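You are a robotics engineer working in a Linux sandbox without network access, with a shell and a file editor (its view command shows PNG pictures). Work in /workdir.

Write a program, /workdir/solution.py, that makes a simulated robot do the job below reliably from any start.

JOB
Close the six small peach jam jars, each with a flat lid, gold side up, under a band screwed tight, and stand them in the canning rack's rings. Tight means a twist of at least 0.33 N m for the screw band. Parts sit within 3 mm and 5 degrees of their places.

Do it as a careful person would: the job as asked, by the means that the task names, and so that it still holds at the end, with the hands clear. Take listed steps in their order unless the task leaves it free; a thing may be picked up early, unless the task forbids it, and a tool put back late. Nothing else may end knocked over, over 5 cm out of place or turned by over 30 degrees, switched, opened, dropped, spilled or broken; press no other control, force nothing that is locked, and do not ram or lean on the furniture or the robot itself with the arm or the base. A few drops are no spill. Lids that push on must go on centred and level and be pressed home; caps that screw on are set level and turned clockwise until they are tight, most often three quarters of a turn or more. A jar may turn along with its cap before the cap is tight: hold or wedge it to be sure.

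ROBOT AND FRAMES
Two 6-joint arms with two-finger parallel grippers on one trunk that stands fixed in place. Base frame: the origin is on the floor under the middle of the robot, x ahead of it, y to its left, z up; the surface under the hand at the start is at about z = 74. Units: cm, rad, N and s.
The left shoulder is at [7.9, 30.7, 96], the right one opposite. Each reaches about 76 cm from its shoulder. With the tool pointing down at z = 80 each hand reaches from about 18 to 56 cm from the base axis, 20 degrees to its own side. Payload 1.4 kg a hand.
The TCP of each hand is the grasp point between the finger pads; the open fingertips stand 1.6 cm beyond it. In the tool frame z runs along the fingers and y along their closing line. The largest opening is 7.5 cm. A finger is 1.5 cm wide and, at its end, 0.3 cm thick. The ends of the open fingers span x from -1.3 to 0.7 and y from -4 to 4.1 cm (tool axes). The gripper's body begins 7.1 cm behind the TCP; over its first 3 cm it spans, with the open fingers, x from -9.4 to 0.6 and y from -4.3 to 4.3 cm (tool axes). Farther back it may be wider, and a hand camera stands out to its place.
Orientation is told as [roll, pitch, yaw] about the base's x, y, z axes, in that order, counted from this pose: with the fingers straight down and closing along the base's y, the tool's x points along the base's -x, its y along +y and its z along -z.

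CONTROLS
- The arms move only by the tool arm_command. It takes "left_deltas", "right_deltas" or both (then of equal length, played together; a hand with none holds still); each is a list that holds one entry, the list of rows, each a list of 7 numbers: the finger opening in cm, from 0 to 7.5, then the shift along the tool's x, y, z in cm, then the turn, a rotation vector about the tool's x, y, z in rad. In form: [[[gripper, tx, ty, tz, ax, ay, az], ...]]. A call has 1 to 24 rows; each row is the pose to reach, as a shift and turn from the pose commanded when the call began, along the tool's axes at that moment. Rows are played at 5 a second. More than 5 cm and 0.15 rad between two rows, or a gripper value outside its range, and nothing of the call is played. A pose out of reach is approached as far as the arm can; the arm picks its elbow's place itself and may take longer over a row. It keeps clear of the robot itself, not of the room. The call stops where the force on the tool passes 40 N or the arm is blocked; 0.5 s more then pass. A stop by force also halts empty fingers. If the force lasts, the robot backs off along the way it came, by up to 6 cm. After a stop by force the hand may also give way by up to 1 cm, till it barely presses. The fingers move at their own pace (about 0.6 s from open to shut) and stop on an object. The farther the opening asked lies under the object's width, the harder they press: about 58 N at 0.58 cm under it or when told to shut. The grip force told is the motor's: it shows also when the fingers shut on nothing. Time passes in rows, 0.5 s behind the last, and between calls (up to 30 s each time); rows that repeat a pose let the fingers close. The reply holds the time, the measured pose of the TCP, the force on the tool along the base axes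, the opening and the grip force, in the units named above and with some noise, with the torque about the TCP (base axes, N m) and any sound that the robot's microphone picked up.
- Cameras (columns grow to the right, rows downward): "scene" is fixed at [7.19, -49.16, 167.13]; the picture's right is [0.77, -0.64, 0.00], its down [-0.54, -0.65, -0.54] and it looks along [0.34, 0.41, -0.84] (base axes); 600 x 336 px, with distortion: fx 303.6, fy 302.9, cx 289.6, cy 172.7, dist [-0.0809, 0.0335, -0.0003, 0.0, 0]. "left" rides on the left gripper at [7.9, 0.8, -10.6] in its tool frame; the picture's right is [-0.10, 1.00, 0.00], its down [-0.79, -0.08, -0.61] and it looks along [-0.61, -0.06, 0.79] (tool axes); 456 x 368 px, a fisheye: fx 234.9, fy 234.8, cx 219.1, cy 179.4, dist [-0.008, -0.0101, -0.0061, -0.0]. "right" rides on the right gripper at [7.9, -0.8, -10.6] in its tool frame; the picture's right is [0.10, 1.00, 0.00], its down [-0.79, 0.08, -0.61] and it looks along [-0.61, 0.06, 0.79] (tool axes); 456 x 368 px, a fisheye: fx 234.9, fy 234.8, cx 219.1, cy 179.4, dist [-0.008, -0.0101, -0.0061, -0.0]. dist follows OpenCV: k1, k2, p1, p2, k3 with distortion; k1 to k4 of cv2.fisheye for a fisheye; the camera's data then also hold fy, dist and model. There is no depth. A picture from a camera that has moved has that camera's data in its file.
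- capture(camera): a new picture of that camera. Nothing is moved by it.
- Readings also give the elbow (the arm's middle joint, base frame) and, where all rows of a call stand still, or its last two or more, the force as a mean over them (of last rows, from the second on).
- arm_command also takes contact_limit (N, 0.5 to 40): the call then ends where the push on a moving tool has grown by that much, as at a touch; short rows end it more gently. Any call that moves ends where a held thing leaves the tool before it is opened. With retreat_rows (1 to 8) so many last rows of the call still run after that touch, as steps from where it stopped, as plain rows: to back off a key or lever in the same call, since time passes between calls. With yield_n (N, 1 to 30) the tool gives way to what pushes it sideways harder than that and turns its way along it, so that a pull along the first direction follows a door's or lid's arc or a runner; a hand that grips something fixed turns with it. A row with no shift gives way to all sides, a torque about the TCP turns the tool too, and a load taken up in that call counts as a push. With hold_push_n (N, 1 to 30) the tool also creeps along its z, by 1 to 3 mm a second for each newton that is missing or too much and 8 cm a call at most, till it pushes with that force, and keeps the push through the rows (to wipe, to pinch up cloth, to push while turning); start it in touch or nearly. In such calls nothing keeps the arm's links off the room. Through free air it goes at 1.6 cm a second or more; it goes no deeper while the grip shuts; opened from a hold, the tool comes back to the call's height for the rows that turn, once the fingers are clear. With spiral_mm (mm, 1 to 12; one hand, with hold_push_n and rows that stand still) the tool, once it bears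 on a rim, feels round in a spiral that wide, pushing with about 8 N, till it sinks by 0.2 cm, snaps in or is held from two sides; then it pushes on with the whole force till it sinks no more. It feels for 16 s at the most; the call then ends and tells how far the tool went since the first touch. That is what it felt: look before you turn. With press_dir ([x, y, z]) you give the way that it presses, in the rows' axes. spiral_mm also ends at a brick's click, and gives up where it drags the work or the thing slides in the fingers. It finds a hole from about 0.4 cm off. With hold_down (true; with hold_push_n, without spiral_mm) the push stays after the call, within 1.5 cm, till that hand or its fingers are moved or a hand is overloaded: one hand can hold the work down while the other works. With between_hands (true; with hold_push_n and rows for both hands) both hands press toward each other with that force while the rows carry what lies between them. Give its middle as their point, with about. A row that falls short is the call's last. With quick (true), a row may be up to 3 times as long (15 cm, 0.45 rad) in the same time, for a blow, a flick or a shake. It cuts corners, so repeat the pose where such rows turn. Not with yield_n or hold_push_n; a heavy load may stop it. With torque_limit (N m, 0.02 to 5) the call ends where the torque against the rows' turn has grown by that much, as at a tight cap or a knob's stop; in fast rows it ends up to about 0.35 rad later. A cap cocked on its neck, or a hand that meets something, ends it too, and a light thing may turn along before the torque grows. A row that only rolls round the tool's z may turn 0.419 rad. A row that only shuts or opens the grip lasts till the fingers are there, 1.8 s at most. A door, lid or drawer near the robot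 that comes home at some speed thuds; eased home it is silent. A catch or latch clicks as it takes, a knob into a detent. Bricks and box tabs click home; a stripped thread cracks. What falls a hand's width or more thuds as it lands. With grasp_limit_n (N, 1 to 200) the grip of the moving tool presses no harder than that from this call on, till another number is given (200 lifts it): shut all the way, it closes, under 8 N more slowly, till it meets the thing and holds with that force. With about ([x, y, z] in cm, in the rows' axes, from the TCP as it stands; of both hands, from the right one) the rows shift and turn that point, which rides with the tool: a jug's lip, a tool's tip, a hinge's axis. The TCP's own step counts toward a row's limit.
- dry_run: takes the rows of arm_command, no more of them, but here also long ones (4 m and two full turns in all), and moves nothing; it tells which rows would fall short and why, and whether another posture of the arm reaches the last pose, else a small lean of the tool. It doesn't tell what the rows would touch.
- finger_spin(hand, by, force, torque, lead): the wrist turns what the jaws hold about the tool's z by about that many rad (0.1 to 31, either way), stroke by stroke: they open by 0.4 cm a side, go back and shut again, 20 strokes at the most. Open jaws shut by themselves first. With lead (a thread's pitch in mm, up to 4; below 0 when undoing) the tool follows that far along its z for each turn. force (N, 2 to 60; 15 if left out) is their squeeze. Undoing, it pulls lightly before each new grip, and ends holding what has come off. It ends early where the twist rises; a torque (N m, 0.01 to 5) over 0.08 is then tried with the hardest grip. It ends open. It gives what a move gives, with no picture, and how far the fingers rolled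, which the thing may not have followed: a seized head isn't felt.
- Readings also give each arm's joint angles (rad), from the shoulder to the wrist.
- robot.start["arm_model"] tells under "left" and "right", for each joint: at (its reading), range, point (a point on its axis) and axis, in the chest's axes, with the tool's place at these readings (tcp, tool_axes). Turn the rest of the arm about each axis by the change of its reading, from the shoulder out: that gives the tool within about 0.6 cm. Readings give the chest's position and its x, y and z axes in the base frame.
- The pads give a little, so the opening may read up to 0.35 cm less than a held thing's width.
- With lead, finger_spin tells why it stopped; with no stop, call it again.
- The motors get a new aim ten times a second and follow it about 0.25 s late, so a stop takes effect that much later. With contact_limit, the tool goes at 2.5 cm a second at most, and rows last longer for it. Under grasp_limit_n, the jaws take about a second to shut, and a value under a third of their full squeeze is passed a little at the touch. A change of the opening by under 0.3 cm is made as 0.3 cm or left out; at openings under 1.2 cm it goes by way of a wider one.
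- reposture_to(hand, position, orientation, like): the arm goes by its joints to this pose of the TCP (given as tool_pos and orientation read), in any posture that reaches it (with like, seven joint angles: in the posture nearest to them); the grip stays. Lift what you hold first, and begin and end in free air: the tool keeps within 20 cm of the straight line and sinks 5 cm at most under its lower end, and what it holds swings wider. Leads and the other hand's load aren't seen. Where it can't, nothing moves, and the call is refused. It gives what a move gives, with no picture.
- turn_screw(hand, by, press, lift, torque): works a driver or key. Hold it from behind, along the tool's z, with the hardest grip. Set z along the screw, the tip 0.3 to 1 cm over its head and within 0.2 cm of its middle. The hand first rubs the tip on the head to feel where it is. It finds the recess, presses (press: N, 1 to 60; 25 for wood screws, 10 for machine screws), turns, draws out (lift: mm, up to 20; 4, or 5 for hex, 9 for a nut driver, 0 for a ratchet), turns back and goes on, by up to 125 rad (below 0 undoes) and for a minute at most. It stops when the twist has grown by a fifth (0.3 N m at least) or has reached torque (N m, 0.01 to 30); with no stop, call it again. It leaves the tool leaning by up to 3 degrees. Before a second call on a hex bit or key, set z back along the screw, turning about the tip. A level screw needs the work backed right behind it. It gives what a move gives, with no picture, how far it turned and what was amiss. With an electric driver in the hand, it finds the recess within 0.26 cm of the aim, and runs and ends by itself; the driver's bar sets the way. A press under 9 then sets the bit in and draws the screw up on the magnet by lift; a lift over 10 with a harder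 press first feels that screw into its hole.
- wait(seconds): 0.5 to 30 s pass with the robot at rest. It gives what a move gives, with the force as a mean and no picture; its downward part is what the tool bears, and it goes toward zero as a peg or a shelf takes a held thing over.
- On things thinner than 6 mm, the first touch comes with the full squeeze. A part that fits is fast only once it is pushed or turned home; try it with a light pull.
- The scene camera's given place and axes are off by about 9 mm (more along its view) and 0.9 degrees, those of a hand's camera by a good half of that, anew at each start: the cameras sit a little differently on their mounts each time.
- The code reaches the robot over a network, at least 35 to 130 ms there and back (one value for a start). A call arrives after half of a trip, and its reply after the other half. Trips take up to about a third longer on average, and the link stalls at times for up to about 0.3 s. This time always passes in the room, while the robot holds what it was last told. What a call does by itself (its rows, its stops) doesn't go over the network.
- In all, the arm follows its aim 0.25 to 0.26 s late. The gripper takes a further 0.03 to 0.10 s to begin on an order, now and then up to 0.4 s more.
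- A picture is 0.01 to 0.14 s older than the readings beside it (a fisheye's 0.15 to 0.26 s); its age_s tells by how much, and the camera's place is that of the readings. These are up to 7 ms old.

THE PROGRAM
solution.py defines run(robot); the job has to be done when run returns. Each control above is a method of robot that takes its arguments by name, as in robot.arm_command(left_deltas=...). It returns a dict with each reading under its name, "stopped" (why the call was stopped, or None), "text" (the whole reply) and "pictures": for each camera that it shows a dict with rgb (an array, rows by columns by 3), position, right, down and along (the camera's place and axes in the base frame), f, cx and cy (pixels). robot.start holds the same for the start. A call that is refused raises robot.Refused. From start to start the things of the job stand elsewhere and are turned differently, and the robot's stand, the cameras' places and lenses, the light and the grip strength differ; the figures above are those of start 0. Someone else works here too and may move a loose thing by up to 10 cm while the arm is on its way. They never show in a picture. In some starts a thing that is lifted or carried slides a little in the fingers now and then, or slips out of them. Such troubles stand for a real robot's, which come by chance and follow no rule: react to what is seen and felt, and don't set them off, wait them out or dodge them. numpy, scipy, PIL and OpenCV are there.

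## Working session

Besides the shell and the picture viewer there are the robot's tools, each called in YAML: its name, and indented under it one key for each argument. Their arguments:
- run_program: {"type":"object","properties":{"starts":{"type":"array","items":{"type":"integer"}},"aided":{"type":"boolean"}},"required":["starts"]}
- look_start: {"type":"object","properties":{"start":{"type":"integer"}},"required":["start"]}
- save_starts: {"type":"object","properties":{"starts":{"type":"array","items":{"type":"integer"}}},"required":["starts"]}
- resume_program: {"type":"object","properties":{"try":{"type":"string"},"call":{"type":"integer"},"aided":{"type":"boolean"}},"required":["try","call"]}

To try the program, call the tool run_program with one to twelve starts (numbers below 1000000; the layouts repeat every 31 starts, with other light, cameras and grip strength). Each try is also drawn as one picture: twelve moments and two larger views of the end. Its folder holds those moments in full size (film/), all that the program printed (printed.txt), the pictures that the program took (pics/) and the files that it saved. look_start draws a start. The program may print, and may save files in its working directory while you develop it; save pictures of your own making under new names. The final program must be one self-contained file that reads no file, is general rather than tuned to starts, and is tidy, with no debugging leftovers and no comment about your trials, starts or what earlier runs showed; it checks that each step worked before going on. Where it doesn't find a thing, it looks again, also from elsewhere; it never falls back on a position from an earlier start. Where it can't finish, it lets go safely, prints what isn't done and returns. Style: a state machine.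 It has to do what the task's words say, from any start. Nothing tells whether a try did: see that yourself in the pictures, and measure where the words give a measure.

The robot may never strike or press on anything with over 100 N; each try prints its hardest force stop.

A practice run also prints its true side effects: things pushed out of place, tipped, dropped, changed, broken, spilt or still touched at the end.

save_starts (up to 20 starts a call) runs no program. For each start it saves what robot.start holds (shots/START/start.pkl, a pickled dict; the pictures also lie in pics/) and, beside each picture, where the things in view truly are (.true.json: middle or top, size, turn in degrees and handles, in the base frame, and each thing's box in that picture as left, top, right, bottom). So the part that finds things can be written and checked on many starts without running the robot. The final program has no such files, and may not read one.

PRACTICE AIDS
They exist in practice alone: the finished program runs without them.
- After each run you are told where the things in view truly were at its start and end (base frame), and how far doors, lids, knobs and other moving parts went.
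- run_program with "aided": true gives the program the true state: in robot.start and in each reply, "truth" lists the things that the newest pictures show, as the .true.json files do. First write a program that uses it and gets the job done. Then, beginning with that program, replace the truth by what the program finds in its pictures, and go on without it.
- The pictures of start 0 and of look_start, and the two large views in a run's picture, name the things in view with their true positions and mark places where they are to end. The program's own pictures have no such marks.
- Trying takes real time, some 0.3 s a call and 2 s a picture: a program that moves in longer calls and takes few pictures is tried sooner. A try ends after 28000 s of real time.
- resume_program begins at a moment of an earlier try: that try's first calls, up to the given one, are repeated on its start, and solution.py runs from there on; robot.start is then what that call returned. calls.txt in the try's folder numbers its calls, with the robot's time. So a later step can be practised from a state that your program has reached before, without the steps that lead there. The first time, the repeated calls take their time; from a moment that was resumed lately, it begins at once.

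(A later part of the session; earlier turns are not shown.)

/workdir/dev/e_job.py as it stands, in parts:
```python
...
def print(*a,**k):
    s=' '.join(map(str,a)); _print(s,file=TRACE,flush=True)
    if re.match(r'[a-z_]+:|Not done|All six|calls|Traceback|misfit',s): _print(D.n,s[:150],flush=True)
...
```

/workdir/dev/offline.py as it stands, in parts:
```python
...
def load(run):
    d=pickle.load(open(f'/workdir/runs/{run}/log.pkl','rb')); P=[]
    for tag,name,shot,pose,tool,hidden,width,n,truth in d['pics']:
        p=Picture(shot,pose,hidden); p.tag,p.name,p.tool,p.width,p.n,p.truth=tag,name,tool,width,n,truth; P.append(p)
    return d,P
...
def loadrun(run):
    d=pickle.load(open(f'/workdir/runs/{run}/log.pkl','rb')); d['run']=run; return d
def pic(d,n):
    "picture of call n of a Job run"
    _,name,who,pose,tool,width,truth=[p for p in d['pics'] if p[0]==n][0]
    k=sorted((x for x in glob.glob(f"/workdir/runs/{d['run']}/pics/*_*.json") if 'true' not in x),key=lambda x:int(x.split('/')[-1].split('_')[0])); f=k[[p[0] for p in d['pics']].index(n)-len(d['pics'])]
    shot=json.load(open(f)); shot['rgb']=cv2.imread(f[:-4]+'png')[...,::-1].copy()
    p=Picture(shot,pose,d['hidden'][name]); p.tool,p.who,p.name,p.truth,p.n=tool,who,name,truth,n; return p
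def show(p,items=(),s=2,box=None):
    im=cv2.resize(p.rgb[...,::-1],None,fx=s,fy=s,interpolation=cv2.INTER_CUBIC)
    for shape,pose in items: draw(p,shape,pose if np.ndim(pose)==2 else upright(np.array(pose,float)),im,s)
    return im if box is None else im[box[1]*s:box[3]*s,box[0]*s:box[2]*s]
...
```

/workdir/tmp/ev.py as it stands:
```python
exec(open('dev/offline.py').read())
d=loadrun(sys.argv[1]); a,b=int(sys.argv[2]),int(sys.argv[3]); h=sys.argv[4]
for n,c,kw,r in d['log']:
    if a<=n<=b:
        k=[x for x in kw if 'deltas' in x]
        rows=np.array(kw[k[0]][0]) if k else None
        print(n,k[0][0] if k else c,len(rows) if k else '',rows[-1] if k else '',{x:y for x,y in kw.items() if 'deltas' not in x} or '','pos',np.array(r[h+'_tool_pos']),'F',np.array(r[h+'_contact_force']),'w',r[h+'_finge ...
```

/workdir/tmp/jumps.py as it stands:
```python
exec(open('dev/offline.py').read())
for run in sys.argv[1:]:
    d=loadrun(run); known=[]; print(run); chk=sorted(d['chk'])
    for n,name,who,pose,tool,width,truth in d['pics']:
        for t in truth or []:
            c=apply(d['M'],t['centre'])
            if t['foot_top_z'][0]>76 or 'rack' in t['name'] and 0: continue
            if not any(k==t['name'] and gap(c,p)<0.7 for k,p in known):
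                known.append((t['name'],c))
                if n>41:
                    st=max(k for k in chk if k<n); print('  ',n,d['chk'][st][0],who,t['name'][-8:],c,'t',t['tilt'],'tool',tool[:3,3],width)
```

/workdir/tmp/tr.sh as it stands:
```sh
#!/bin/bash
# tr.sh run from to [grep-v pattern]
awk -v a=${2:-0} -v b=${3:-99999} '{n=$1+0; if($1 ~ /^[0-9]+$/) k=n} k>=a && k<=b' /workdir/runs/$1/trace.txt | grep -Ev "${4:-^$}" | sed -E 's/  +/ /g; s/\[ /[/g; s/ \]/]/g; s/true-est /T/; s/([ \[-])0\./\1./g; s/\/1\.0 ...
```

run_program:
  starts: [3,7,14,11,13,18,6,8,10,4]
  aided: true

```text
start 3: the program ran to its end; ended at 2347 s after 1299 calls; force stops 0; side effects: none; picture: runs/028_start3/film.png
truly, at the start (base frame, cm): canning rack middle [48.8, 8.7, 75.6], turned -90.0 degrees; small peach jam jar middle [52.1, 61.5, 78.9], turned -67.0 degrees; flat jam lid middle [50.9, -15.1, 76.0], turned 172.0 degrees; small peach jam jar middle [52.2, 45.7, 78.9], turned 146.0 degrees; flat jam lid middle [49.4, -25.0, 76.0], turned 172.0 degrees; small peach jam jar middle [52.0, 32.9, 78.9], turned 162.0 degrees; flat jam lid middle [48.0, -34.9, 76.0], turned 172.0 degrees; small peach jam jar middle [71.7, 49.2, 78.9], turned 66.0 degrees; flat jam lid middle [60.8, -16.5, 76.0], turned 172.0 degrees; small peach jam jar middle [63.1, 33.1, 78.9], turned 85.0 degrees; flat jam lid middle [59.3, -26.4, 76.0], turned 172.0 degrees; small peach jam jar middle [63.6, 20.6, 78.9], turned -172.0 degrees; flat jam lid middle [57.9, -36.3, 76.0], turned 172.0 degrees; screw band middle [31.5, 6.3, 74.8], turned 122.0 degrees; screw band middle [33.2, 25.6, 74.8], turned -111.0 degrees; screw band middle [31.7, -18.9, 74.8], turned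 166.0 degrees
truly, at the end (base frame, cm): canning rack middle [48.8, 8.7, 75.6], turned -90.0 degrees; small peach jam jar middle [44.0, 8.8, 79.4], turned 127.0 degrees; flat jam lid middle [53.4, -1.0, 84.3], turned 80.0 degrees; small peach jam jar middle [43.9, 18.5, 79.4], turned 10.0 degrees; flat jam lid middle [53.6, 8.7, 84.3], turned 152.0 degrees; small peach jam jar middle [53.6, 8.7, 79.4], turned 33.0 degrees; flat jam lid middle [53.6, 18.5, 84.3], turned 169.0 degrees; small peach jam jar middle [44.0, -0.9, 79.4], turned -109.0 degrees; flat jam lid middle [44.0, -0.8, 84.3], turned 98.0 degrees; small peach jam jar middle [53.4, -1.0, 79.4], turned -91.0 degrees; flat jam lid middle [44.0, 8.9, 84.3], turned 129.0 degrees; small peach jam jar middle [53.5, 18.5, 79.4], turned 95.0 degrees; flat jam lid middle [43.8, 18.5, 84.3], turned 151.0 degrees; screw band middle [53.6, 8.7, 83.9], turned 152.0 degrees; screw band middle [43.9, 18.5, 83.9], turned -128.0 degrees; screw band middle [53.4, -1.0, 83.9], turned 170.0 degrees
42 misfit [(9, 0.54), (9, 0.94)]
145 put_band: the band has moved
1299 All six jars are closed tight and stand in the rack.
1299 calls 1299 setbacks 1 cpu 30

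start 7: the program ran to its end; ended at 1624 s after 926 calls; force stops 0; side effects: none; picture: runs/028_start7/film.png
truly, at the start (base frame, cm): canning rack middle [38.5, 5.0, 75.6], turned -90.0 degrees; small peach jam jar middle [60.6, 34.2, 78.9], turned -25.0 degrees; flat jam lid middle [36.4, -16.2, 76.0], turned 179.0 degrees; small peach jam jar middle [33.7, 40.1, 78.9], turned -178.0 degrees; flat jam lid middle [36.2, -26.1, 76.0], turned 179.0 degrees; small peach jam jar middle [20.3, 19.1, 78.9], turned -60.0 degrees; flat jam lid middle [35.9, -36.1, 76.0], turned 179.0 degrees; small peach jam jar middle [55.2, 48.9, 78.9], turned -123.0 degrees; flat jam lid middle [46.4, -16.4, 76.0], turned 179.0 degrees; small peach jam jar middle [52.8, 19.1, 78.9], turned -1.0 degrees; flat jam lid middle [46.2, -26.4, 76.0], turned 179.0 degrees; small peach jam jar middle [37.3, 29.5, 78.9], turned -120.0 degrees; flat jam lid middle [45.9, -36.4, 76.0], turned 179.0 degrees; screw band middle [22.9, -4.9, 74.8], turned 13.0 degrees; screw band middle [22.2, 32.6, 74.8], turned 15.0 degrees; screw band middle [21.3, -30.8, 74.8], turned 148.0 degrees
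truly, at the end (base frame, cm): canning rack middle [38.5, 5.0, 75.6], turned -90.0 degrees; small peach jam jar middle [60.6, 34.2, 78.9], turned -25.0 degrees; flat jam lid middle [22.2, -17.8, 83.9], turned 166.0 degrees; small peach jam jar middle [33.7, 40.1, 78.9], turned -178.0 degrees; flat jam lid middle [43.2, 14.6, 84.3], turned -166.0 degrees; small peach jam jar middle [43.2, 14.6, 79.4], turned -30.0 degrees; flat jam lid middle [43.2, 5.0, 84.3], turned 159.0 degrees; small peach jam jar middle [55.2, 48.9, 78.9], turned -123.0 degrees; flat jam lid middle [46.4, -16.4, 76.0], turned 179.0 degrees; small peach jam jar middle [22.0, -18.3, 78.9], turned -17.0 degrees; flat jam lid middle [46.2, -26.4, 76.0], turned 179.0 degrees; small peach jam jar middle [43.2, 5.0, 79.4], turned 163.0 degrees; flat jam lid middle [45.9, -36.4, 76.0], turned 179.0 degrees; screw band middle [22.9, -4.8, 74.8], turned 13.0 degrees; screw band middle [24.5, -8.3, 75.9], turned -75.0 degrees; screw band middle [43.2, 14.6, 83.9], turned -125.0 degrees
42 misfit [(9, 0.6), (9, 0.68)]
596 regrip_band: the jar with a loose band is not where it was
705 put_band: the band does not go over the lid
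844 regrip_band: the jar with a loose band is not where it was
885 shift: the jar with a loose band is not where it was
926 shift: the jar with a loose band is not where it was
926 calls 926 setbacks 5 cpu 34

start 14: the program ran to its end; ended at 2544 s after 1376 calls; force stops 0; side effects: none; picture: runs/028_start14/film.png
truly, at the start (base frame, cm): canning rack middle [40.6, 19.8, 75.6], turned -89.0 degrees; small peach jam jar middle [33.9, 70.8, 78.9], turned 120.0 degrees; flat jam lid middle [32.8, -3.2, 76.0], turned 175.0 degrees; small peach jam jar middle [39.4, 58.9, 78.9], turned 133.0 degrees; flat jam lid middle [31.9, -13.2, 76.0], turned 175.0 degrees; small peach jam jar middle [33.2, 47.1, 78.9], turned -179.0 degrees; flat jam lid middle [31.1, -23.2, 76.0], turned 175.0 degrees; small peach jam jar middle [49.6, 65.7, 78.9], turned 10.0 degrees; flat jam lid middle [42.8, -4.1, 76.0], turned 175.0 degrees; small peach jam jar middle [63.0, 49.8, 78.9], turned -132.0 degrees; flat jam lid middle [41.9, -14.1, 76.0], turned 175.0 degrees; small peach jam jar middle [49.3, 43.7, 78.9], turned -177.0 degrees; flat jam lid middle [41.0, -24.0, 76.0], turned 175.0 degrees; screw band middle [19.5, -22.1, 74.8], turned -7.0 degrees; screw band middle [23.2, 47.6, 74.8], turned 98.0 degrees; screw band middle [59.2, -8.5, 74.8], turned -36.0 degrees
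truly, at the end (base frame, cm): canning rack middle [40.6, 19.8, 75.6], turned -89.0 degrees; small peach jam jar middle [35.7, 19.9, 79.4], turned -2.0 degrees; flat jam lid middle [35.4, 29.5, 84.3], turned 129.0 degrees; small peach jam jar middle [45.7, 10.4, 79.4], turned 25.0 degrees; flat jam lid middle [45.4, 20.0, 84.3], turned -164.0 degrees; small peach jam jar middle [45.2, 29.7, 79.4], turned 103.0 degrees; flat jam lid middle [45.1, 29.7, 84.3], turned -130.0 degrees; small peach jam jar middle [36.0, 10.1, 79.4], turned -136.0 degrees; flat jam lid middle [36.0, 10.2, 84.3], turned 125.0 degrees; small peach jam jar middle [35.4, 29.5, 79.4], turned 94.0 degrees; flat jam lid middle [35.7, 19.8, 84.3], turned -156.0 degrees; small peach jam jar middle [45.4, 20.0, 79.4], turned 107.0 degrees; flat jam lid middle [45.7, 10.4, 84.3], turned -146.0 degrees; screw band middle [45.4, 20.0, 83.9], turned 101.0 degrees; screw band middle [36.0, 10.1, 83.9], turned -45.0 degrees; screw band middle [45.7, 10.4, 83.9], turned -45.0 degrees
11 calibrate: the left arm has fallen short
21 calibrate: the left arm has fallen short
31 calibrate: the left arm has fallen short
72 misfit [(21, 0.68), (9, 1.11)]
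1376 All six jars are closed tight and stand in the rack.
1376 calls 1376 setbacks 3 cpu 32

start 11: the program ran to its end; ended at 2618 s after 1465 calls; force stops 0; side effects: none; picture: runs/028_start11/film.png
truly, at the start (base frame, cm): canning rack middle [43.4, 19.3, 75.6], turned -93.0 degrees; small peach jam jar middle [44.4, 63.8, 78.9], turned -135.0 degrees; flat jam lid middle [38.5, -2.5, 76.0], turned 180.0 degrees; small peach jam jar middle [26.2, 38.3, 78.9], turned -3.0 degrees; flat jam lid middle [38.5, -12.5, 76.0], turned 180.0 degrees; small peach jam jar middle [43.3, 43.4, 78.9], turned 103.0 degrees; flat jam lid middle [38.5, -22.5, 76.0], turned 180.0 degrees; small peach jam jar middle [61.4, 63.2, 78.9], turned 36.0 degrees; flat jam lid middle [48.5, -2.5, 76.0], turned 180.0 degrees; small peach jam jar middle [46.4, 52.8, 78.9], turned -171.0 degrees; flat jam lid middle [48.5, -12.5, 76.0], turned 180.0 degrees; small peach jam jar middle [57.4, 44.4, 78.9], turned 6.0 degrees; flat jam lid middle [48.5, -22.5, 76.0], turned 180.0 degrees; screw band middle [26.6, 12.2, 74.8], turned -165.0 degrees; screw band middle [26.3, 25.0, 74.8], turned -16.0 degrees; screw band middle [22.6, -6.9, 74.8], turned -46.0 degrees
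truly, at the end (base frame, cm): canning rack middle [43.4, 19.3, 75.6], turned -93.0 degrees; small peach jam jar middle [38.7, 19.5, 79.4], turned 86.0 degrees; flat jam lid middle [47.6, 9.5, 84.3], turned 116.0 degrees; small peach jam jar middle [48.6, 28.7, 79.4], turned 151.0 degrees; flat jam lid middle [48.2, 19.1, 84.3], turned 81.0 degrees; small peach jam jar middle [48.1, 19.1, 79.4], turned -123.0 degrees; flat jam lid middle [48.6, 28.8, 84.3], turned 156.0 degrees; small peach jam jar middle [38.1, 10.0, 79.4], turned -161.0 degrees; flat jam lid middle [38.1, 9.9, 84.3], turned 136.0 degrees; small peach jam jar middle [39.1, 29.1, 79.4], turned 79.0 degrees; flat jam lid middle [38.7, 19.5, 84.3], turned 160.0 degrees; small peach jam jar middle [47.7, 9.5, 79.4], turned -174.0 degrees; flat jam lid middle [39.0, 29.0, 84.3], turned -174.0 degrees; screw band middle [47.7, 9.5, 83.9], turned -146.0 degrees; screw band middle [38.1, 10.0, 83.9], turned 53.0 degrees; screw band middle [48.1, 19.1, 83.9], turned -46.0 degrees
42 misfit [(9, 0.56), (9, 0.84)]
755 put_band: the band has moved
1465 All six jars are closed tight and stand in the rack.
1465 calls 1465 setbacks 1 cpu 31

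start 13: the program ran to its end; ended at 257 s after 132 calls; force stops 0; side effects: jj jar1 is still touched; picture: runs/028_start13/film.png
truly, at the start (base frame, cm): canning rack middle [33.8, 11.2, 75.6], turned 178.0 degrees; small peach jam jar middle [31.3, 55.8, 78.9], turned -106.0 degrees; flat jam lid middle [33.5, -7.5, 76.0], turned 180.0 degrees; small peach jam jar middle [19.6, 27.1, 78.9], turned 100.0 degrees; flat jam lid middle [33.5, -17.5, 76.0], turned 180.0 degrees; small peach jam jar middle [43.3, 46.8, 78.9], turned 3.0 degrees; flat jam lid middle [33.5, -27.5, 76.0], turned 180.0 degrees; small peach jam jar middle [51.4, 61.3, 78.9], turned -115.0 degrees; flat jam lid middle [43.5, -7.5, 76.0], turned 180.0 degrees; small peach jam jar middle [45.3, 30.8, 78.9], turned 112.0 degrees; flat jam lid middle [43.5, -17.5, 76.0], turned 180.0 degrees; small peach jam jar middle [54.3, 42.0, 78.9], turned -170.0 degrees; flat jam lid middle [43.5, -27.5, 76.0], turned 180.0 degrees; screw band middle [53.2, -16.6, 74.8], turned -12.0 degrees; screw band middle [29.4, 38.0, 74.8], turned -18.0 degrees; screw band middle [23.8, -17.8, 74.8], turned -24.0 degrees
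truly, at the end (base frame, cm): canning rack middle [33.1, 27.6, 75.6], turned 122.0 degrees; small peach jam jar middle [31.3, 55.8, 78.9], turned -106.0 degrees; flat jam lid middle [33.5, -7.5, 76.0], turned 180.0 degrees; small peach jam jar middle [19.5, 27.4, 79.3], turned 104.0 degrees; flat jam lid middle [33.5, -17.5, 76.0], turned 180.0 degrees; small peach jam jar middle [43.3, 46.8, 78.9], turned 3.0 degrees; flat jam lid middle [33.5, -27.5, 76.0], turned 180.0 degrees; small peach jam jar middle [51.4, 61.3, 78.9], turned -115.0 degrees; flat jam lid middle [43.5, -7.5, 76.0], turned 180.0 degrees; small peach jam jar middle [45.5, 30.9, 78.9], turned 111.0 degrees; flat jam lid middle [43.5, -17.5, 76.0], turned 180.0 degrees; small peach jam jar middle [54.3, 42.0, 78.9], turned -170.0 degrees; flat jam lid middle [43.5, -27.5, 76.0], turned 180.0 degrees; screw band middle [53.2, -16.6, 74.8], turned -12.0 degrees; screw band middle [35.7, 47.3, 74.8], turned -13.0 degrees; screw band middle [23.8, -17.8, 74.8], turned -24.0 degrees
11 calibrate: the left arm has fallen short
22 calibrate: the left arm has fallen short
32 calibrate: the left arm has fallen short
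73 misfit [(21, 1.4), (9, 0.95)]
127 shift: something is in the way of the open jar
132 recover: something is in the way of the open jar
132 calls 132 setbacks 5 cpu 7

start 18: the program ran to its end; ended at 2607 s after 1385 calls; force stops 0; side effects: none; picture: runs/028_start18/film.png
truly, at the start (base frame, cm): canning rack middle [40.3, 13.6, 75.6], turned -90.0 degrees; small peach jam jar middle [31.9, 64.7, 78.9], turned 119.0 degrees; flat jam lid middle [33.1, -13.2, 76.0], turned -171.0 degrees; small peach jam jar middle [22.2, 47.0, 78.9], turned -147.0 degrees; flat jam lid middle [34.6, -23.1, 76.0], turned -171.0 degrees; small peach jam jar middle [33.7, 39.7, 78.9], turned -167.0 degrees; flat jam lid middle [36.2, -33.0, 76.0], turned -171.0 degrees; small peach jam jar middle [49.7, 56.4, 78.9], turned 2.0 degrees; flat jam lid middle [43.0, -11.7, 76.0], turned -171.0 degrees; small peach jam jar middle [62.3, 44.8, 78.9], turned -121.0 degrees; flat jam lid middle [44.5, -21.6, 76.0], turned -171.0 degrees; small peach jam jar middle [48.3, 39.0, 78.9], turned -164.0 degrees; flat jam lid middle [46.1, -31.5, 76.0], turned -171.0 degrees; screw band middle [20.1, 1.8, 74.8], turned -95.0 degrees; screw band middle [21.1, 35.4, 74.8], turned -170.0 degrees; screw band middle [23.2, -16.3, 74.8], turned 101.0 degrees
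truly, at the end (base frame, cm): canning rack middle [40.3, 13.6, 75.6], turned -90.0 degrees; small peach jam jar middle [35.5, 23.4, 79.4], turned -139.0 degrees; flat jam lid middle [45.1, 13.7, 84.3], turned -105.0 degrees; small peach jam jar middle [23.2, -5.9, 78.9], turned 177.0 degrees; flat jam lid middle [45.0, 23.3, 84.3], turned 178.0 degrees; small peach jam jar middle [45.1, 23.3, 79.4], turned 128.0 degrees; flat jam lid middle [23.3, -5.9, 83.8], turned -119.0 degrees; small peach jam jar middle [49.7, 56.4, 78.9], turned 2.0 degrees; flat jam lid middle [43.0, -11.7, 76.0], turned -171.0 degrees; small peach jam jar middle [44.9, 4.0, 79.4], turned 42.0 degrees; flat jam lid middle [44.9, 4.0, 84.3], turned 149.0 degrees; small peach jam jar middle [45.2, 13.7, 79.4], turned 131.0 degrees; flat jam lid middle [35.4, 23.5, 84.3], turned 156.0 degrees; screw band middle [20.1, 1.8, 74.8], turned -95.0 degrees; screw band middle [45.2, 13.7, 83.9], turned 117.0 degrees; screw band middle [23.4, -5.0, 83.9], turned 148.0 degrees
41 misfit [(9, 0.55), (9, 0.8)]
367 start_thread: the band has not taken the jar's thread
449 shift: the jar with a loose band is not where it was
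522 shift: the jar with a loose band is not where it was
595 shift: the jar with a loose band is not where it was
1385 shift: the jar with a loose band is not where it was
1385 calls 1385 setbacks 5 cpu 64

start 6: the program ran to its end; ended at 2162 s after 1153 calls; force stops 0; side effects: none; picture: runs/028_start6/film.png
truly, at the start (base frame, cm): canning rack middle [42.0, 14.8, 75.6], turned -86.0 degrees; small peach jam jar middle [36.1, 66.4, 78.9], turned 125.0 degrees; flat jam lid middle [42.5, -8.8, 76.0], turned -179.0 degrees; small peach jam jar middle [20.1, 24.1, 78.9], turned 20.0 degrees; flat jam lid middle [42.7, -18.8, 76.0], turned -179.0 degrees; small peach jam jar middle [41.3, 42.2, 78.9], turned -162.0 degrees; flat jam lid middle [42.8, -28.8, 76.0], turned -179.0 degrees; small peach jam jar middle [58.6, 59.1, 78.9], turned -19.0 degrees; flat jam lid middle [52.5, -8.7, 76.0], turned -179.0 degrees; small peach jam jar middle [36.8, 53.1, 78.9], turned -113.0 degrees; flat jam lid middle [52.7, -18.7, 76.0], turned -179.0 degrees; small peach jam jar middle [25.4, 37.6, 78.9], turned -165.0 degrees; flat jam lid middle [52.8, -28.7, 76.0], turned -179.0 degrees; screw band middle [23.7, 8.8, 74.8], turned 179.0 degrees; screw band middle [52.5, 45.5, 74.8], turned 117.0 degrees; screw band middle [28.4, -23.6, 74.8], turned 9.0 degrees
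truly, at the end (base frame, cm): canning rack middle [42.0, 14.8, 75.6], turned -86.0 degrees; small peach jam jar middle [37.0, 14.5, 79.4], turned -54.0 degrees; flat jam lid middle [47.4, 5.6, 84.3], turned 121.0 degrees; small peach jam jar middle [46.0, 24.9, 79.4], turned -48.0 degrees; flat jam lid middle [46.6, 15.2, 84.3], turned 133.0 degrees; small peach jam jar middle [47.4, 5.6, 79.4], turned 47.0 degrees; flat jam lid middle [46.0, 24.9, 84.3], turned -178.0 degrees; small peach jam jar middle [37.9, 4.8, 79.4], turned 151.0 degrees; flat jam lid middle [38.0, 4.8, 84.3], turned 116.0 degrees; small peach jam jar middle [36.4, 24.1, 79.4], turned 92.0 degrees; flat jam lid middle [37.0, 14.5, 84.3], turned 143.0 degrees; small peach jam jar middle [46.7, 15.3, 79.4], turned -29.0 degrees; flat jam lid middle [36.4, 24.1, 84.3], turned 171.0 degrees; screw band middle [47.4, 5.6, 83.9], turned -130.0 degrees; screw band middle [37.0, 14.5, 83.9], turned 70.0 degrees; screw band middle [46.0, 24.9, 83.9], turned 101.0 degrees
42 misfit [(9, 0.59), (9, 1.11)]
1153 All six jars are closed tight and stand in the rack.
1153 calls 1153 setbacks 0 cpu 26

start 8: the program ran to its end; ended at 2268 s after 1241 calls; force stops 0; side effects: none; picture: runs/028_start8/film.png
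truly, at the start (base frame, cm): canning rack middle [44.8, 2.9, 75.6], turned 179.0 degrees; small peach jam jar middle [50.6, 56.9, 78.9], turned -178.0 degrees; flat jam lid middle [49.8, -22.8, 76.0], turned -158.0 degrees; small peach jam jar middle [51.6, 36.7, 78.9], turned -120.0 degrees; flat jam lid middle [53.5, -32.1, 76.0], turned -158.0 degrees; small peach jam jar middle [66.0, 32.6, 78.9], turned -88.0 degrees; flat jam lid middle [57.2, -41.3, 76.0], turned -158.0 degrees; small peach jam jar middle [72.4, 43.9, 78.9], turned -59.0 degrees; flat jam lid middle [59.1, -19.1, 76.0], turned -158.0 degrees; small peach jam jar middle [47.8, 20.1, 78.9], turned -139.0 degrees; flat jam lid middle [62.8, -28.3, 76.0], turned -158.0 degrees; small peach jam jar middle [62.5, 20.0, 78.9], turned 151.0 degrees; flat jam lid middle [66.5, -37.6, 76.0], turned -158.0 degrees; screw band middle [39.1, -16.0, 74.8], turned -180.0 degrees; screw band middle [36.2, 29.5, 74.8], turned 84.0 degrees; screw band middle [38.6, -26.7, 74.8], turned 154.0 degrees
truly, at the end (base frame, cm): canning rack middle [44.8, 2.9, 75.6], turned 179.0 degrees; small peach jam jar middle [35.2, 8.1, 79.4], turned 12.0 degrees; flat jam lid middle [54.4, 7.7, 84.3], turned 158.0 degrees; small peach jam jar middle [44.8, 7.6, 79.4], turned 102.0 degrees; flat jam lid middle [54.5, -2.3, 84.3], turned 128.0 degrees; small peach jam jar middle [44.5, -1.9, 79.4], turned 110.0 degrees; flat jam lid middle [44.9, 7.7, 84.3], turned 151.0 degrees; small peach jam jar middle [34.9, -1.7, 79.4], turned 146.0 degrees; flat jam lid middle [44.6, -1.8, 84.3], turned 117.0 degrees; small peach jam jar middle [54.4, 7.6, 79.4], turned 111.0 degrees; flat jam lid middle [35.1, 8.1, 84.3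], turned 147.0 degrees; small peach jam jar middle [54.4, -2.3, 79.4], turned 14.0 degrees; flat jam lid middle [35.0, -1.7, 84.3], turned 148.0 degrees; screw band middle [44.8, 7.6, 83.9], turned -162.0 degrees; screw band middle [44.5, -1.9, 83.9], turned 38.0 degrees; screw band middle [54.4, 7.6, 83.9], turned -139.0 degrees
58 misfit [(9, 0.81), (17, 0.83)]
100 shift: the open jar has moved
1241 All six jars are closed tight and stand in the rack.
1241 calls 1241 setbacks 1 cpu 30

start 10: the program ran to its end; ended at 780 s after 436 calls; force stops 2, the hardest at 40 N; side effects: jj band4 is still touched; picture: runs/028_start10/film.png
truly, at the start (base frame, cm): canning rack middle [43.4, 9.0, 75.6], turned -1.0 degrees; small peach jam jar middle [46.5, 52.9, 78.9], turned -151.0 degrees; flat jam lid middle [44.4, -18.7, 76.0], turned 167.0 degrees; small peach jam jar middle [42.9, 37.3, 78.9], turned -178.0 degrees; flat jam lid middle [42.1, -28.4, 76.0], turned 167.0 degrees; small peach jam jar middle [46.3, 27.1, 78.9], turned 88.0 degrees; flat jam lid middle [39.9, -38.2, 76.0], turned 167.0 degrees; small peach jam jar middle [65.9, 47.4, 78.9], turned -37.0 degrees; flat jam lid middle [54.1, -20.9, 76.0], turned 167.0 degrees; small peach jam jar middle [52.5, 39.9, 78.9], turned 180.0 degrees; flat jam lid middle [51.9, -30.6, 76.0], turned 167.0 degrees; small peach jam jar middle [62.9, 28.5, 78.9], turned -150.0 degrees; flat jam lid middle [49.7, -40.4, 76.0], turned 167.0 degrees; screw band middle [27.4, -8.0, 74.8], turned 34.0 degrees; screw band middle [33.3, 24.0, 74.8], turned -175.0 degrees; screw band middle [48.2, -7.7, 74.8], turned 157.0 degrees
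truly, at the end (base frame, cm): canning rack middle [43.3, 9.1, 75.6], turned 0.0 degrees; small peach jam jar middle [46.5, 52.9, 78.9], turned -151.0 degrees; flat jam lid middle [44.4, -18.7, 76.0], turned 167.0 degrees; small peach jam jar middle [52.5, 3.9, 79.4], turned 52.0 degrees; flat jam lid middle [52.6, 3.9, 84.3], turned 139.0 degrees; small peach jam jar middle [53.1, 14.3, 79.4], turned -30.0 degrees; flat jam lid middle [53.1, 14.2, 84.3], turned 148.0 degrees; small peach jam jar middle [65.9, 47.4, 78.9], turned -37.0 degrees; flat jam lid middle [54.1, -20.9, 76.0], turned 167.0 degrees; small peach jam jar middle [52.5, 39.9, 78.9], turned 180.0 degrees; flat jam lid middle [51.9, -30.6, 76.0], turned 167.0 degrees; small peach jam jar middle [62.9, 28.5, 78.9], turned -150.0 degrees; flat jam lid middle [49.7, -40.4, 76.0], turned 167.0 degrees; screw band middle [52.5, 3.9, 83.9], turned 68.0 degrees; screw band middle [33.3, 24.0, 74.8], turned -175.0 degrees; screw band middle [48.2, -7.7, 74.8], turned 157.0 degrees
42 misfit [(9, 0.64), (9, 0.76)]
425 centre_in_ring: stopped in row 5 (left hand): the force on the tool passed its limit at 40 N (the readings are from after the stop); the commanded pos
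427 recover: a pose is out of the left arm's reach
429 recover: a pose is out of the left arm's reach
432 recover: stopped in row 7 (left hand): the arm was blocked (hand on something outside); the commanded pose is now the measured one
436 recover: stopped in row 3 (left hand): the force on the tool passed its limit at 40 N (the readings are from after the stop); the commanded pose is no
436 calls 436 setbacks 5 cpu 13

start 4: the program ran to its end; ended at 2303 s after 1277 calls; force stops 0; side effects: none; picture: runs/028_start4/film.png
truly, at the start (base frame, cm): canning rack middle [52.5, 9.8, 75.6], turned -93.0 degrees; small peach jam jar middle [45.2, 34.0, 78.9], turned 19.0 degrees; flat jam lid middle [52.4, -13.7, 76.0], turned 177.0 degrees; small peach jam jar middle [45.4, 47.3, 78.9], turned -166.0 degrees; flat jam lid middle [51.8, -23.7, 76.0], turned 177.0 degrees; small peach jam jar middle [30.8, 47.1, 78.9], turned -111.0 degrees; flat jam lid middle [51.2, -33.7, 76.0], turned 177.0 degrees; small peach jam jar middle [61.4, 34.0, 78.9], turned -175.0 degrees; flat jam lid middle [62.4, -14.3, 76.0], turned 177.0 degrees; small peach jam jar middle [72.3, 44.3, 78.9], turned -103.0 degrees; flat jam lid middle [61.8, -24.3, 76.0], turned 177.0 degrees; small peach jam jar middle [29.2, 33.1, 78.9], turned 6.0 degrees; flat jam lid middle [61.2, -34.3, 76.0], turned 177.0 degrees; screw band middle [31.2, -8.4, 74.8], turned -150.0 degrees; screw band middle [31.2, 13.0, 74.8], turned 23.0 degrees; screw band middle [38.0, -41.6, 74.8], turned -1.0 degrees
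truly, at the end (base frame, cm): canning rack middle [52.5, 9.8, 75.6], turned -93.0 degrees; small peach jam jar middle [57.3, 9.6, 79.4], turned -91.0 degrees; flat jam lid middle [56.8, 0.2, 84.3], turned 124.0 degrees; flat jam lid middle [57.3, 9.7, 84.3], turned 141.0 degrees; small peach jam jar middle [56.8, 0.1, 79.4], turned 85.0 degrees; flat jam lid middle [57.6, 19.3, 84.3], turned 141.0 degrees; flat jam lid middle [47.2, 0.5, 84.3], turned 117.0 degrees; small peach jam jar middle [47.2, 0.5, 79.4], turned 105.0 degrees; flat jam lid middle [47.4, 10.1, 84.3], turned 139.0 degrees; small peach jam jar middle [57.6, 19.4, 79.4], turned -167.0 degrees; screw band middle [57.3, 9.6, 83.9], turned -115.0 degrees; screw band middle [56.8, 0.1, 83.9], turned 95.0 degrees; screw band middle [47.2, 0.5, 83.9], turned 14.0 degrees; screw band middle [57.6, 19.4, 83.9], turned 25.0 degrees; screw band middle [47.5, 10.1, 83.9], turned 122.0 degrees
42 misfit [(9, 0.86), (9, 1.09)]
269 shift: the open jar has moved
1277 All six jars are closed tight and stand in the rack.
1277 calls 1277 setbacks 1 cpu 27
```

```bash
cd /workdir
tar czf bak/$(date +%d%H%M).tgz src dev tmp/*.py; tmp/tr.sh 028_start13 73 132; python tmp/jumps.py 028_start13 2>&1 | tail -8; tmp/tr.sh 028_start10 350 436
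```

```text
79 SURVEY 
 {'open jar': 6, 'lid': 6, 'band': 6} ledge 18.4
111 SHIFT left open jar [21.77 27.3 74.] lean .30 .0 > [24.11 -4.64 74.] .8
 113 locate JAR d[-.07 -.19 .08] s0.62 T[.15 -.02 -.08]
 115 last_loo JAR d[.07 . -.05] s0.86 T[.08 -.03 -.03]
 121 grasp [21.77 27.17 74.03] F[-.1 .3 .9] M[-.08 .01 .03] w6.6
 123 lift [22.45 27.43 76.83] F[.5 .5 .2] M[.01 .05 .] w6.4
 127 TOUCH lower [.25 -.01 -2.33] F[4.8 -1.8 6.4] M[-.05 -.19 -.01] w6.4
shift: something is in the way of the open jar
127 RECOVER 
 132 TOUCH lower [1.3 .23 -2.05] F[2.4 -3.2 9.1] M[.19 -.18 .09] w6.4
recover: something is in the way of the open jar
132 RECOVER 
calls 132 setbacks 5 cpu 7
028_start13
   55 calibrate survey_rack rew band [22.09 49.6  74.8 ] t 0 tool [37.85  1.72 99.29] 7.5
   123 shift lift  jam jar [23.15 27.38 79.  ] t 3 tool [22.69 27.3  84.54] 6.4
 360 twist_band True [33.25 -26.36 85.36] F[-.8 -.5 -3.9] M[.1 -.11 .12] w7.08
 373 release [24.82 -21.05 73.75] F[-.9 . .9] M[.04 -.16 .] w7.08
375 STAND_IN_RACK left closed jar [24.82 -21.05 73.96] lean .45 .0 > [52.07 4.21 74.55] .0
 379 locate BAND_ON_JAR d[-.2 -.26 .2] s0.86 T[.31 .15 -.2]
 382 last_loo BAND_ON_JAR d[.09 .15 .21] s0.90 T[.21 -. -.42]
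 390 grasp [24.7 -21.16 74.42] F[-.3 -.4 -.3] M[.01 .04 .] w7.2
 392 lift [24.82 -21.48 76.87] F[.1 -.7 -5.1] M[.01 -.01 .01] w7.2
 395 rack_shift [-.04 .03 .]
 414 release [51.95 4.27 74.54] ring[-.12 .06 -.01] F[1.2 -.4 .5] M[.07 .07 -.02] w7.2
416 CHECK_IN_RING 
 418 locate BAND_ON_JAR d[.01 -.01 -.03] s0.86 T[-.06 .31 -.02]
 418 rack_shift [-.04 -.15 .]
 418 OFF [-.07 .2 -.] T[-.17 .37 -.05]
418 CENTRE_IN_RING 
 420 locate BAND_ON_JAR d[-.07 -.01 -.] s0.82 T[.01 .32 -.05]
 423 last_loo BAND_ON_JAR d[.63 -.14 .17] s0.85/0.98 T[-.62 .47 -.22]
 [425] stopped: stopped in row 5 (left hand): the force on the tool passed its limit at 40 N (the readings are from after the stop); the commanded pos
centre_in_ring: stopped in row 5 (left hand): the force on the tool passed its limit at 40 N (the readings are from after the stop); the commanded pos
425 RECOVER 
recover: a pose is out of the left arm's reach
427 RECOVER 
recover: a pose is out of the left arm's reach
429 RECOVER 
 [432] stopped: stopped in row 7 (left hand): the arm was blocked (hand on something outside); the commanded pose is now the measured one
recover: stopped in row 7 (left hand): the arm was blocked (hand on something outside); the commanded pose is now the measured one
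432 RECOVER 
 [436] stopped: stopped in row 3 (left hand): the force on the tool passed its limit at 40 N (the readings are from after the stop); the commanded pos
recover: stopped in row 3 (left hand): the force on the tool passed its limit at 40 N (the readings are from after the stop); the commanded pose is no
436 RECOVER 
calls 436 setbacks 5 cpu 13
```

```bash
cd /workdir && python tmp/ev.py 028_start10 417 436 left | cut -c1-210; python - <<'EOF'
import pickle,numpy as np
d=pickle.load(open('runs/028_start10/log.pkl','rb'))
for n,c,kw,r in d['log']:
    if 421<=n<=427: print(n,r['left_joint angles'],r['left_orientation'],[l[:160] for l in r['text'].split('\n') if 'reach' in l])
EOF
python tmp/ev.py 028_start13 116 127 left | cut -c1-190; python -c "
import cv2,numpy as np,glob
a=sorted(glob.glob('runs/028_start13/film/*')); print(a[-4:]); b=sorted(glob.glob('runs/028_start10/film/*'))
cv2.imwrite('tmp/a.png',np.hstack([cv2.resize(cv2.imread(x),(700,500)) for x in (a[-1],b[-1])]))"
```

```text
417 l 7 [  7.5   -1.81  -0.76 -11.18   0.    -0.01  -0.  ]  pos [48.48  5.11 98.04] F [-0.1  0.2 -1.5] w 7.5 0.0  
419 l 5 [ 7.5  -0.92 -0.19  4.76 -0.   -0.01 -0.01]  pos [50.94  3.43 95.22] F [-1.2  0.6 -0.4] w 7.5 0.0  
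421 l 6 [ 7.5   1.2   0.84  7.91 -0.02  0.16  0.01]  pos [54.82  1.96 89.64] F [-4.5  2.5  1.3] w 7.5 0.1  
422 l 7 [7.5  1.84 0.22 1.2  0.   0.07 0.  ]  pos [53.58  2.71 87.09] F [ 3.6 -2.7  5.6] w 7.5 0.1  
424 l 6 [ 7.5  -1.08  0.14 -0.3   0.   -0.02 -0.  ]  pos [53.55  3.01 86.18] F [-4.3  2.  -1.6] w 7.5 0.1  
425 l 6 [ 7.5  -1.5  -0.13 -1.15  0.01 -0.05 -0.01]  pos [50.71  4.2  82.31] F [ 4.  -3.3  0.2] w 7.5 0.0 stopped in row 5 (left hand): the force on the tool passed its limit at 40 N (the readings are from afte
426 l 2 [7.5 0.  0.  0.  0.  0.  0. ] {'grasp_limit_n': 200} pos [50.73  4.17 81.51] F [ 4.7 -3.4  0.6] w 7.48 0.0  
427 l 4 [ 7.5  0.   0.   0.  -0.   0.  -0. ]  pos [50.89  4.11 81.73] F [ 4.4 -3.2  1.2] w 7.48 0.1  
428 l 2 [7.5 0.  0.  0.  0.  0.  0. ] {'grasp_limit_n': 200} pos [50.88  4.11 81.73] F [ 4.  -2.9  1.1] w 7.48 0.1  
429 l 4 [ 7.5  0.   0.   0.  -0.   0.  -0. ]  pos [50.88  4.11 81.72] F [ 4.3 -2.7  0.5] w 7.48 0.0  
430 l 2 [7.5 0.  0.  0.  0.  0.  0. ] {'grasp_limit_n': 200} pos [50.87  4.11 81.72] F [ 4.7 -2.1  0.1] w 7.5 0.0  
431 l 4 [ 7.5  0.   0.   0.  -0.   0.  -0. ]  pos [50.87  4.11 81.72] F [ 4.1 -3.4  1.5] w 7.5 0.0  
432 l 7 [ 7.5  -0.32 -0.02 -1.97 -0.    0.    0.  ]  pos [50.39  3.79 81.41] F [ 2.6 -1.   0.8] w 7.5 0.1 stopped in row 7 (left hand): the arm was blocked (hand on something outside); the commanded pose is now
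433 l 2 [7.5 0.  0.  0.  0.  0.  0. ] {'grasp_limit_n': 200} pos [50.24  3.87 81.12] F [ 4.1 -3.  -0.1] w 7.5 0.2  
434 l 4 [ 7.5  0.   0.   0.  -0.   0.   0. ]  pos [50.14  3.95 80.99] F [ 5.2 -2.7 -0.6] w 7.48 0.1  
435 l 7 [ 7.5  -0.26 -0.01 -1.98 -0.    0.    0.  ]  pos [50.15  4.02 82.22] F [-19.7  11.   -3.9] w 7.5 0.1  
436 l 7 [ 7.5  -0.29 -0.01 -1.98 -0.    0.    0.  ]  pos [49.82  3.99 80.5 ] F [ 4.3 -0.5 -0.2] w 7.5 0.0 stopped in row 3 (left hand): the force on the tool passed its limit at 40 N (the readings are from afte
421 [0.517, 1.072, 0.0, 0.555, 1.073, 1.578, 0.082] [-0.032, -0.441, -0.426] []
422 [0.515, 1.115, 0.0, 0.553, 1.121, 1.573, 0.08] [-0.026, -0.351, -0.431] []
424 [0.511, 1.194, 0.0, 0.431, 1.199, 1.578, 0.075] [-0.017, -0.318, -0.433] []
425 [0.517, 1.234, 0.0, 0.497, 1.248, 1.569, 0.075] [-0.014, -0.162, -0.44] []
426 [0.517, 1.255, 0.0, 0.489, 1.243, 1.567, 0.077] [-0.014, -0.156, -0.44] []
427 [0.517, 1.248, 0.0, 0.494, 1.236, 1.567, 0.077] [-0.016, -0.164, -0.44] []
116 l 6 [ 7.5  -0.44  0.12  0.91 -0.   -0.01  0.  ]  pos [19.58 27.09 86.22] F [0.3 0.5 0.9] w 7.5 0.1  
117 l 6 [ 7.5  -0.31  0.05  1.03  0.    0.01 -0.  ]  pos [19.49 27.13 85.15] F [-1.2 -0.1  0.1] w 7.5 0.1  
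118 l 6 [ 7.5  -0.42  0.02  1.01  0.   -0.   -0.  ]  pos [19.59 27.12 84.04] F [ 0.3  0.1 -0.4] w 7.5 0.0  
119 l 6 [ 7.5  -0.31  0.01  1.03  0.   -0.   -0.  ]  pos [19.53 27.13 82.93] F [0.2 0.6 0.4] w 7.5 0.0  
120 l 6 [ 7.5  -0.36 -0.    0.99  0.    0.    0.  ]  pos [19.57 27.14 81.89] F [-0.7  0.2  0. ] w 7.5 0.0  
121 l 2 [0. 0. 0. 0. 0. 0. 0.] {'grasp_limit_n': 200} pos [19.56 27.15 81.87] F [-0.1  0.3  0.9] w 6.6 52.1  
122 l 8 [ 0.    0.3   0.23 -3.42  0.    0.04 -0.  ]  pos [20.49 27.34 84.75] F [0.5 0.5 0.2] w 6.4 52.4  
124 l 24 [  0.    -4.86 -19.56 -15.75   0.07  -0.22   0.09]  pos [27.84  6.7  97.29] F [-1.9  1.9 -5.3] w 6.4 52.2  
125 l 17 [  0.     0.25 -10.29  13.16  -0.1    0.16   0.01]  pos [23.13 -4.32 85.29] F [-0.5  1.3 -3.7] w 6.4 51.7  
126 l 6 [ 0.    0.51  0.    0.95 -0.01  0.03  0.  ]  pos [23.   -4.29 85.27] F [ 2.6 -1.9  0.6] w 6.4 51.8  
127 l 7 [ 0.    0.11 -0.01  1.64 -0.01  0.03  0.  ]  pos [22.83 -4.28 85.22] F [ 4.8 -1.8  6.4] w 6.4 51.7  
['runs/028_start13/film/08_163s.png', 'runs/028_start13/film/09_191s.png', 'runs/028_start13/film/10_228s.png', 'runs/028_start13/film/11_257s.png']
```

View /workdir/tmp/a.png

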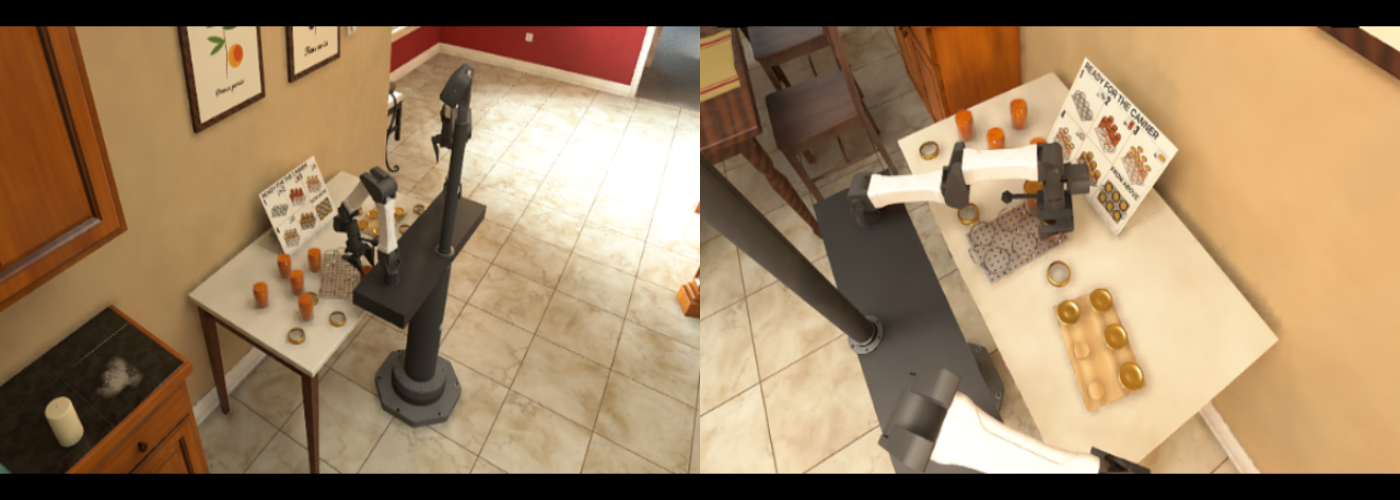

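```bash
cd /workdir && ls runs/028_start10/film; python - <<'EOF'
exec(open('dev/offline.py').read())
f=cv2.imread('runs/028_start10/film.png'); print(f.shape)
d=loadrun('028_start10'); e=loadrun('028_start13')
H=f.shape[0]; big=f[int(H*.55):]; big=cv2.resize(big,(1368,int(big.shape[0]*1368/big.shape[1])))
row=np.hstack([show(pic(d,423),[],1),show(pic(e,115),[],1),show(pic(e,123),[],1)])
cv2.imwrite('tmp/a.png',np.vstack([big,row]))
EOF
```

```text
00_0s.png
01_39s.png
02_63s.png
03_102s.png
04_144s.png
05_186s.png
06_261s.png
07_325s.png
08_446s.png
09_613s.png
10_680s.png
11_780s.png
(1000, 1280, 3)
```

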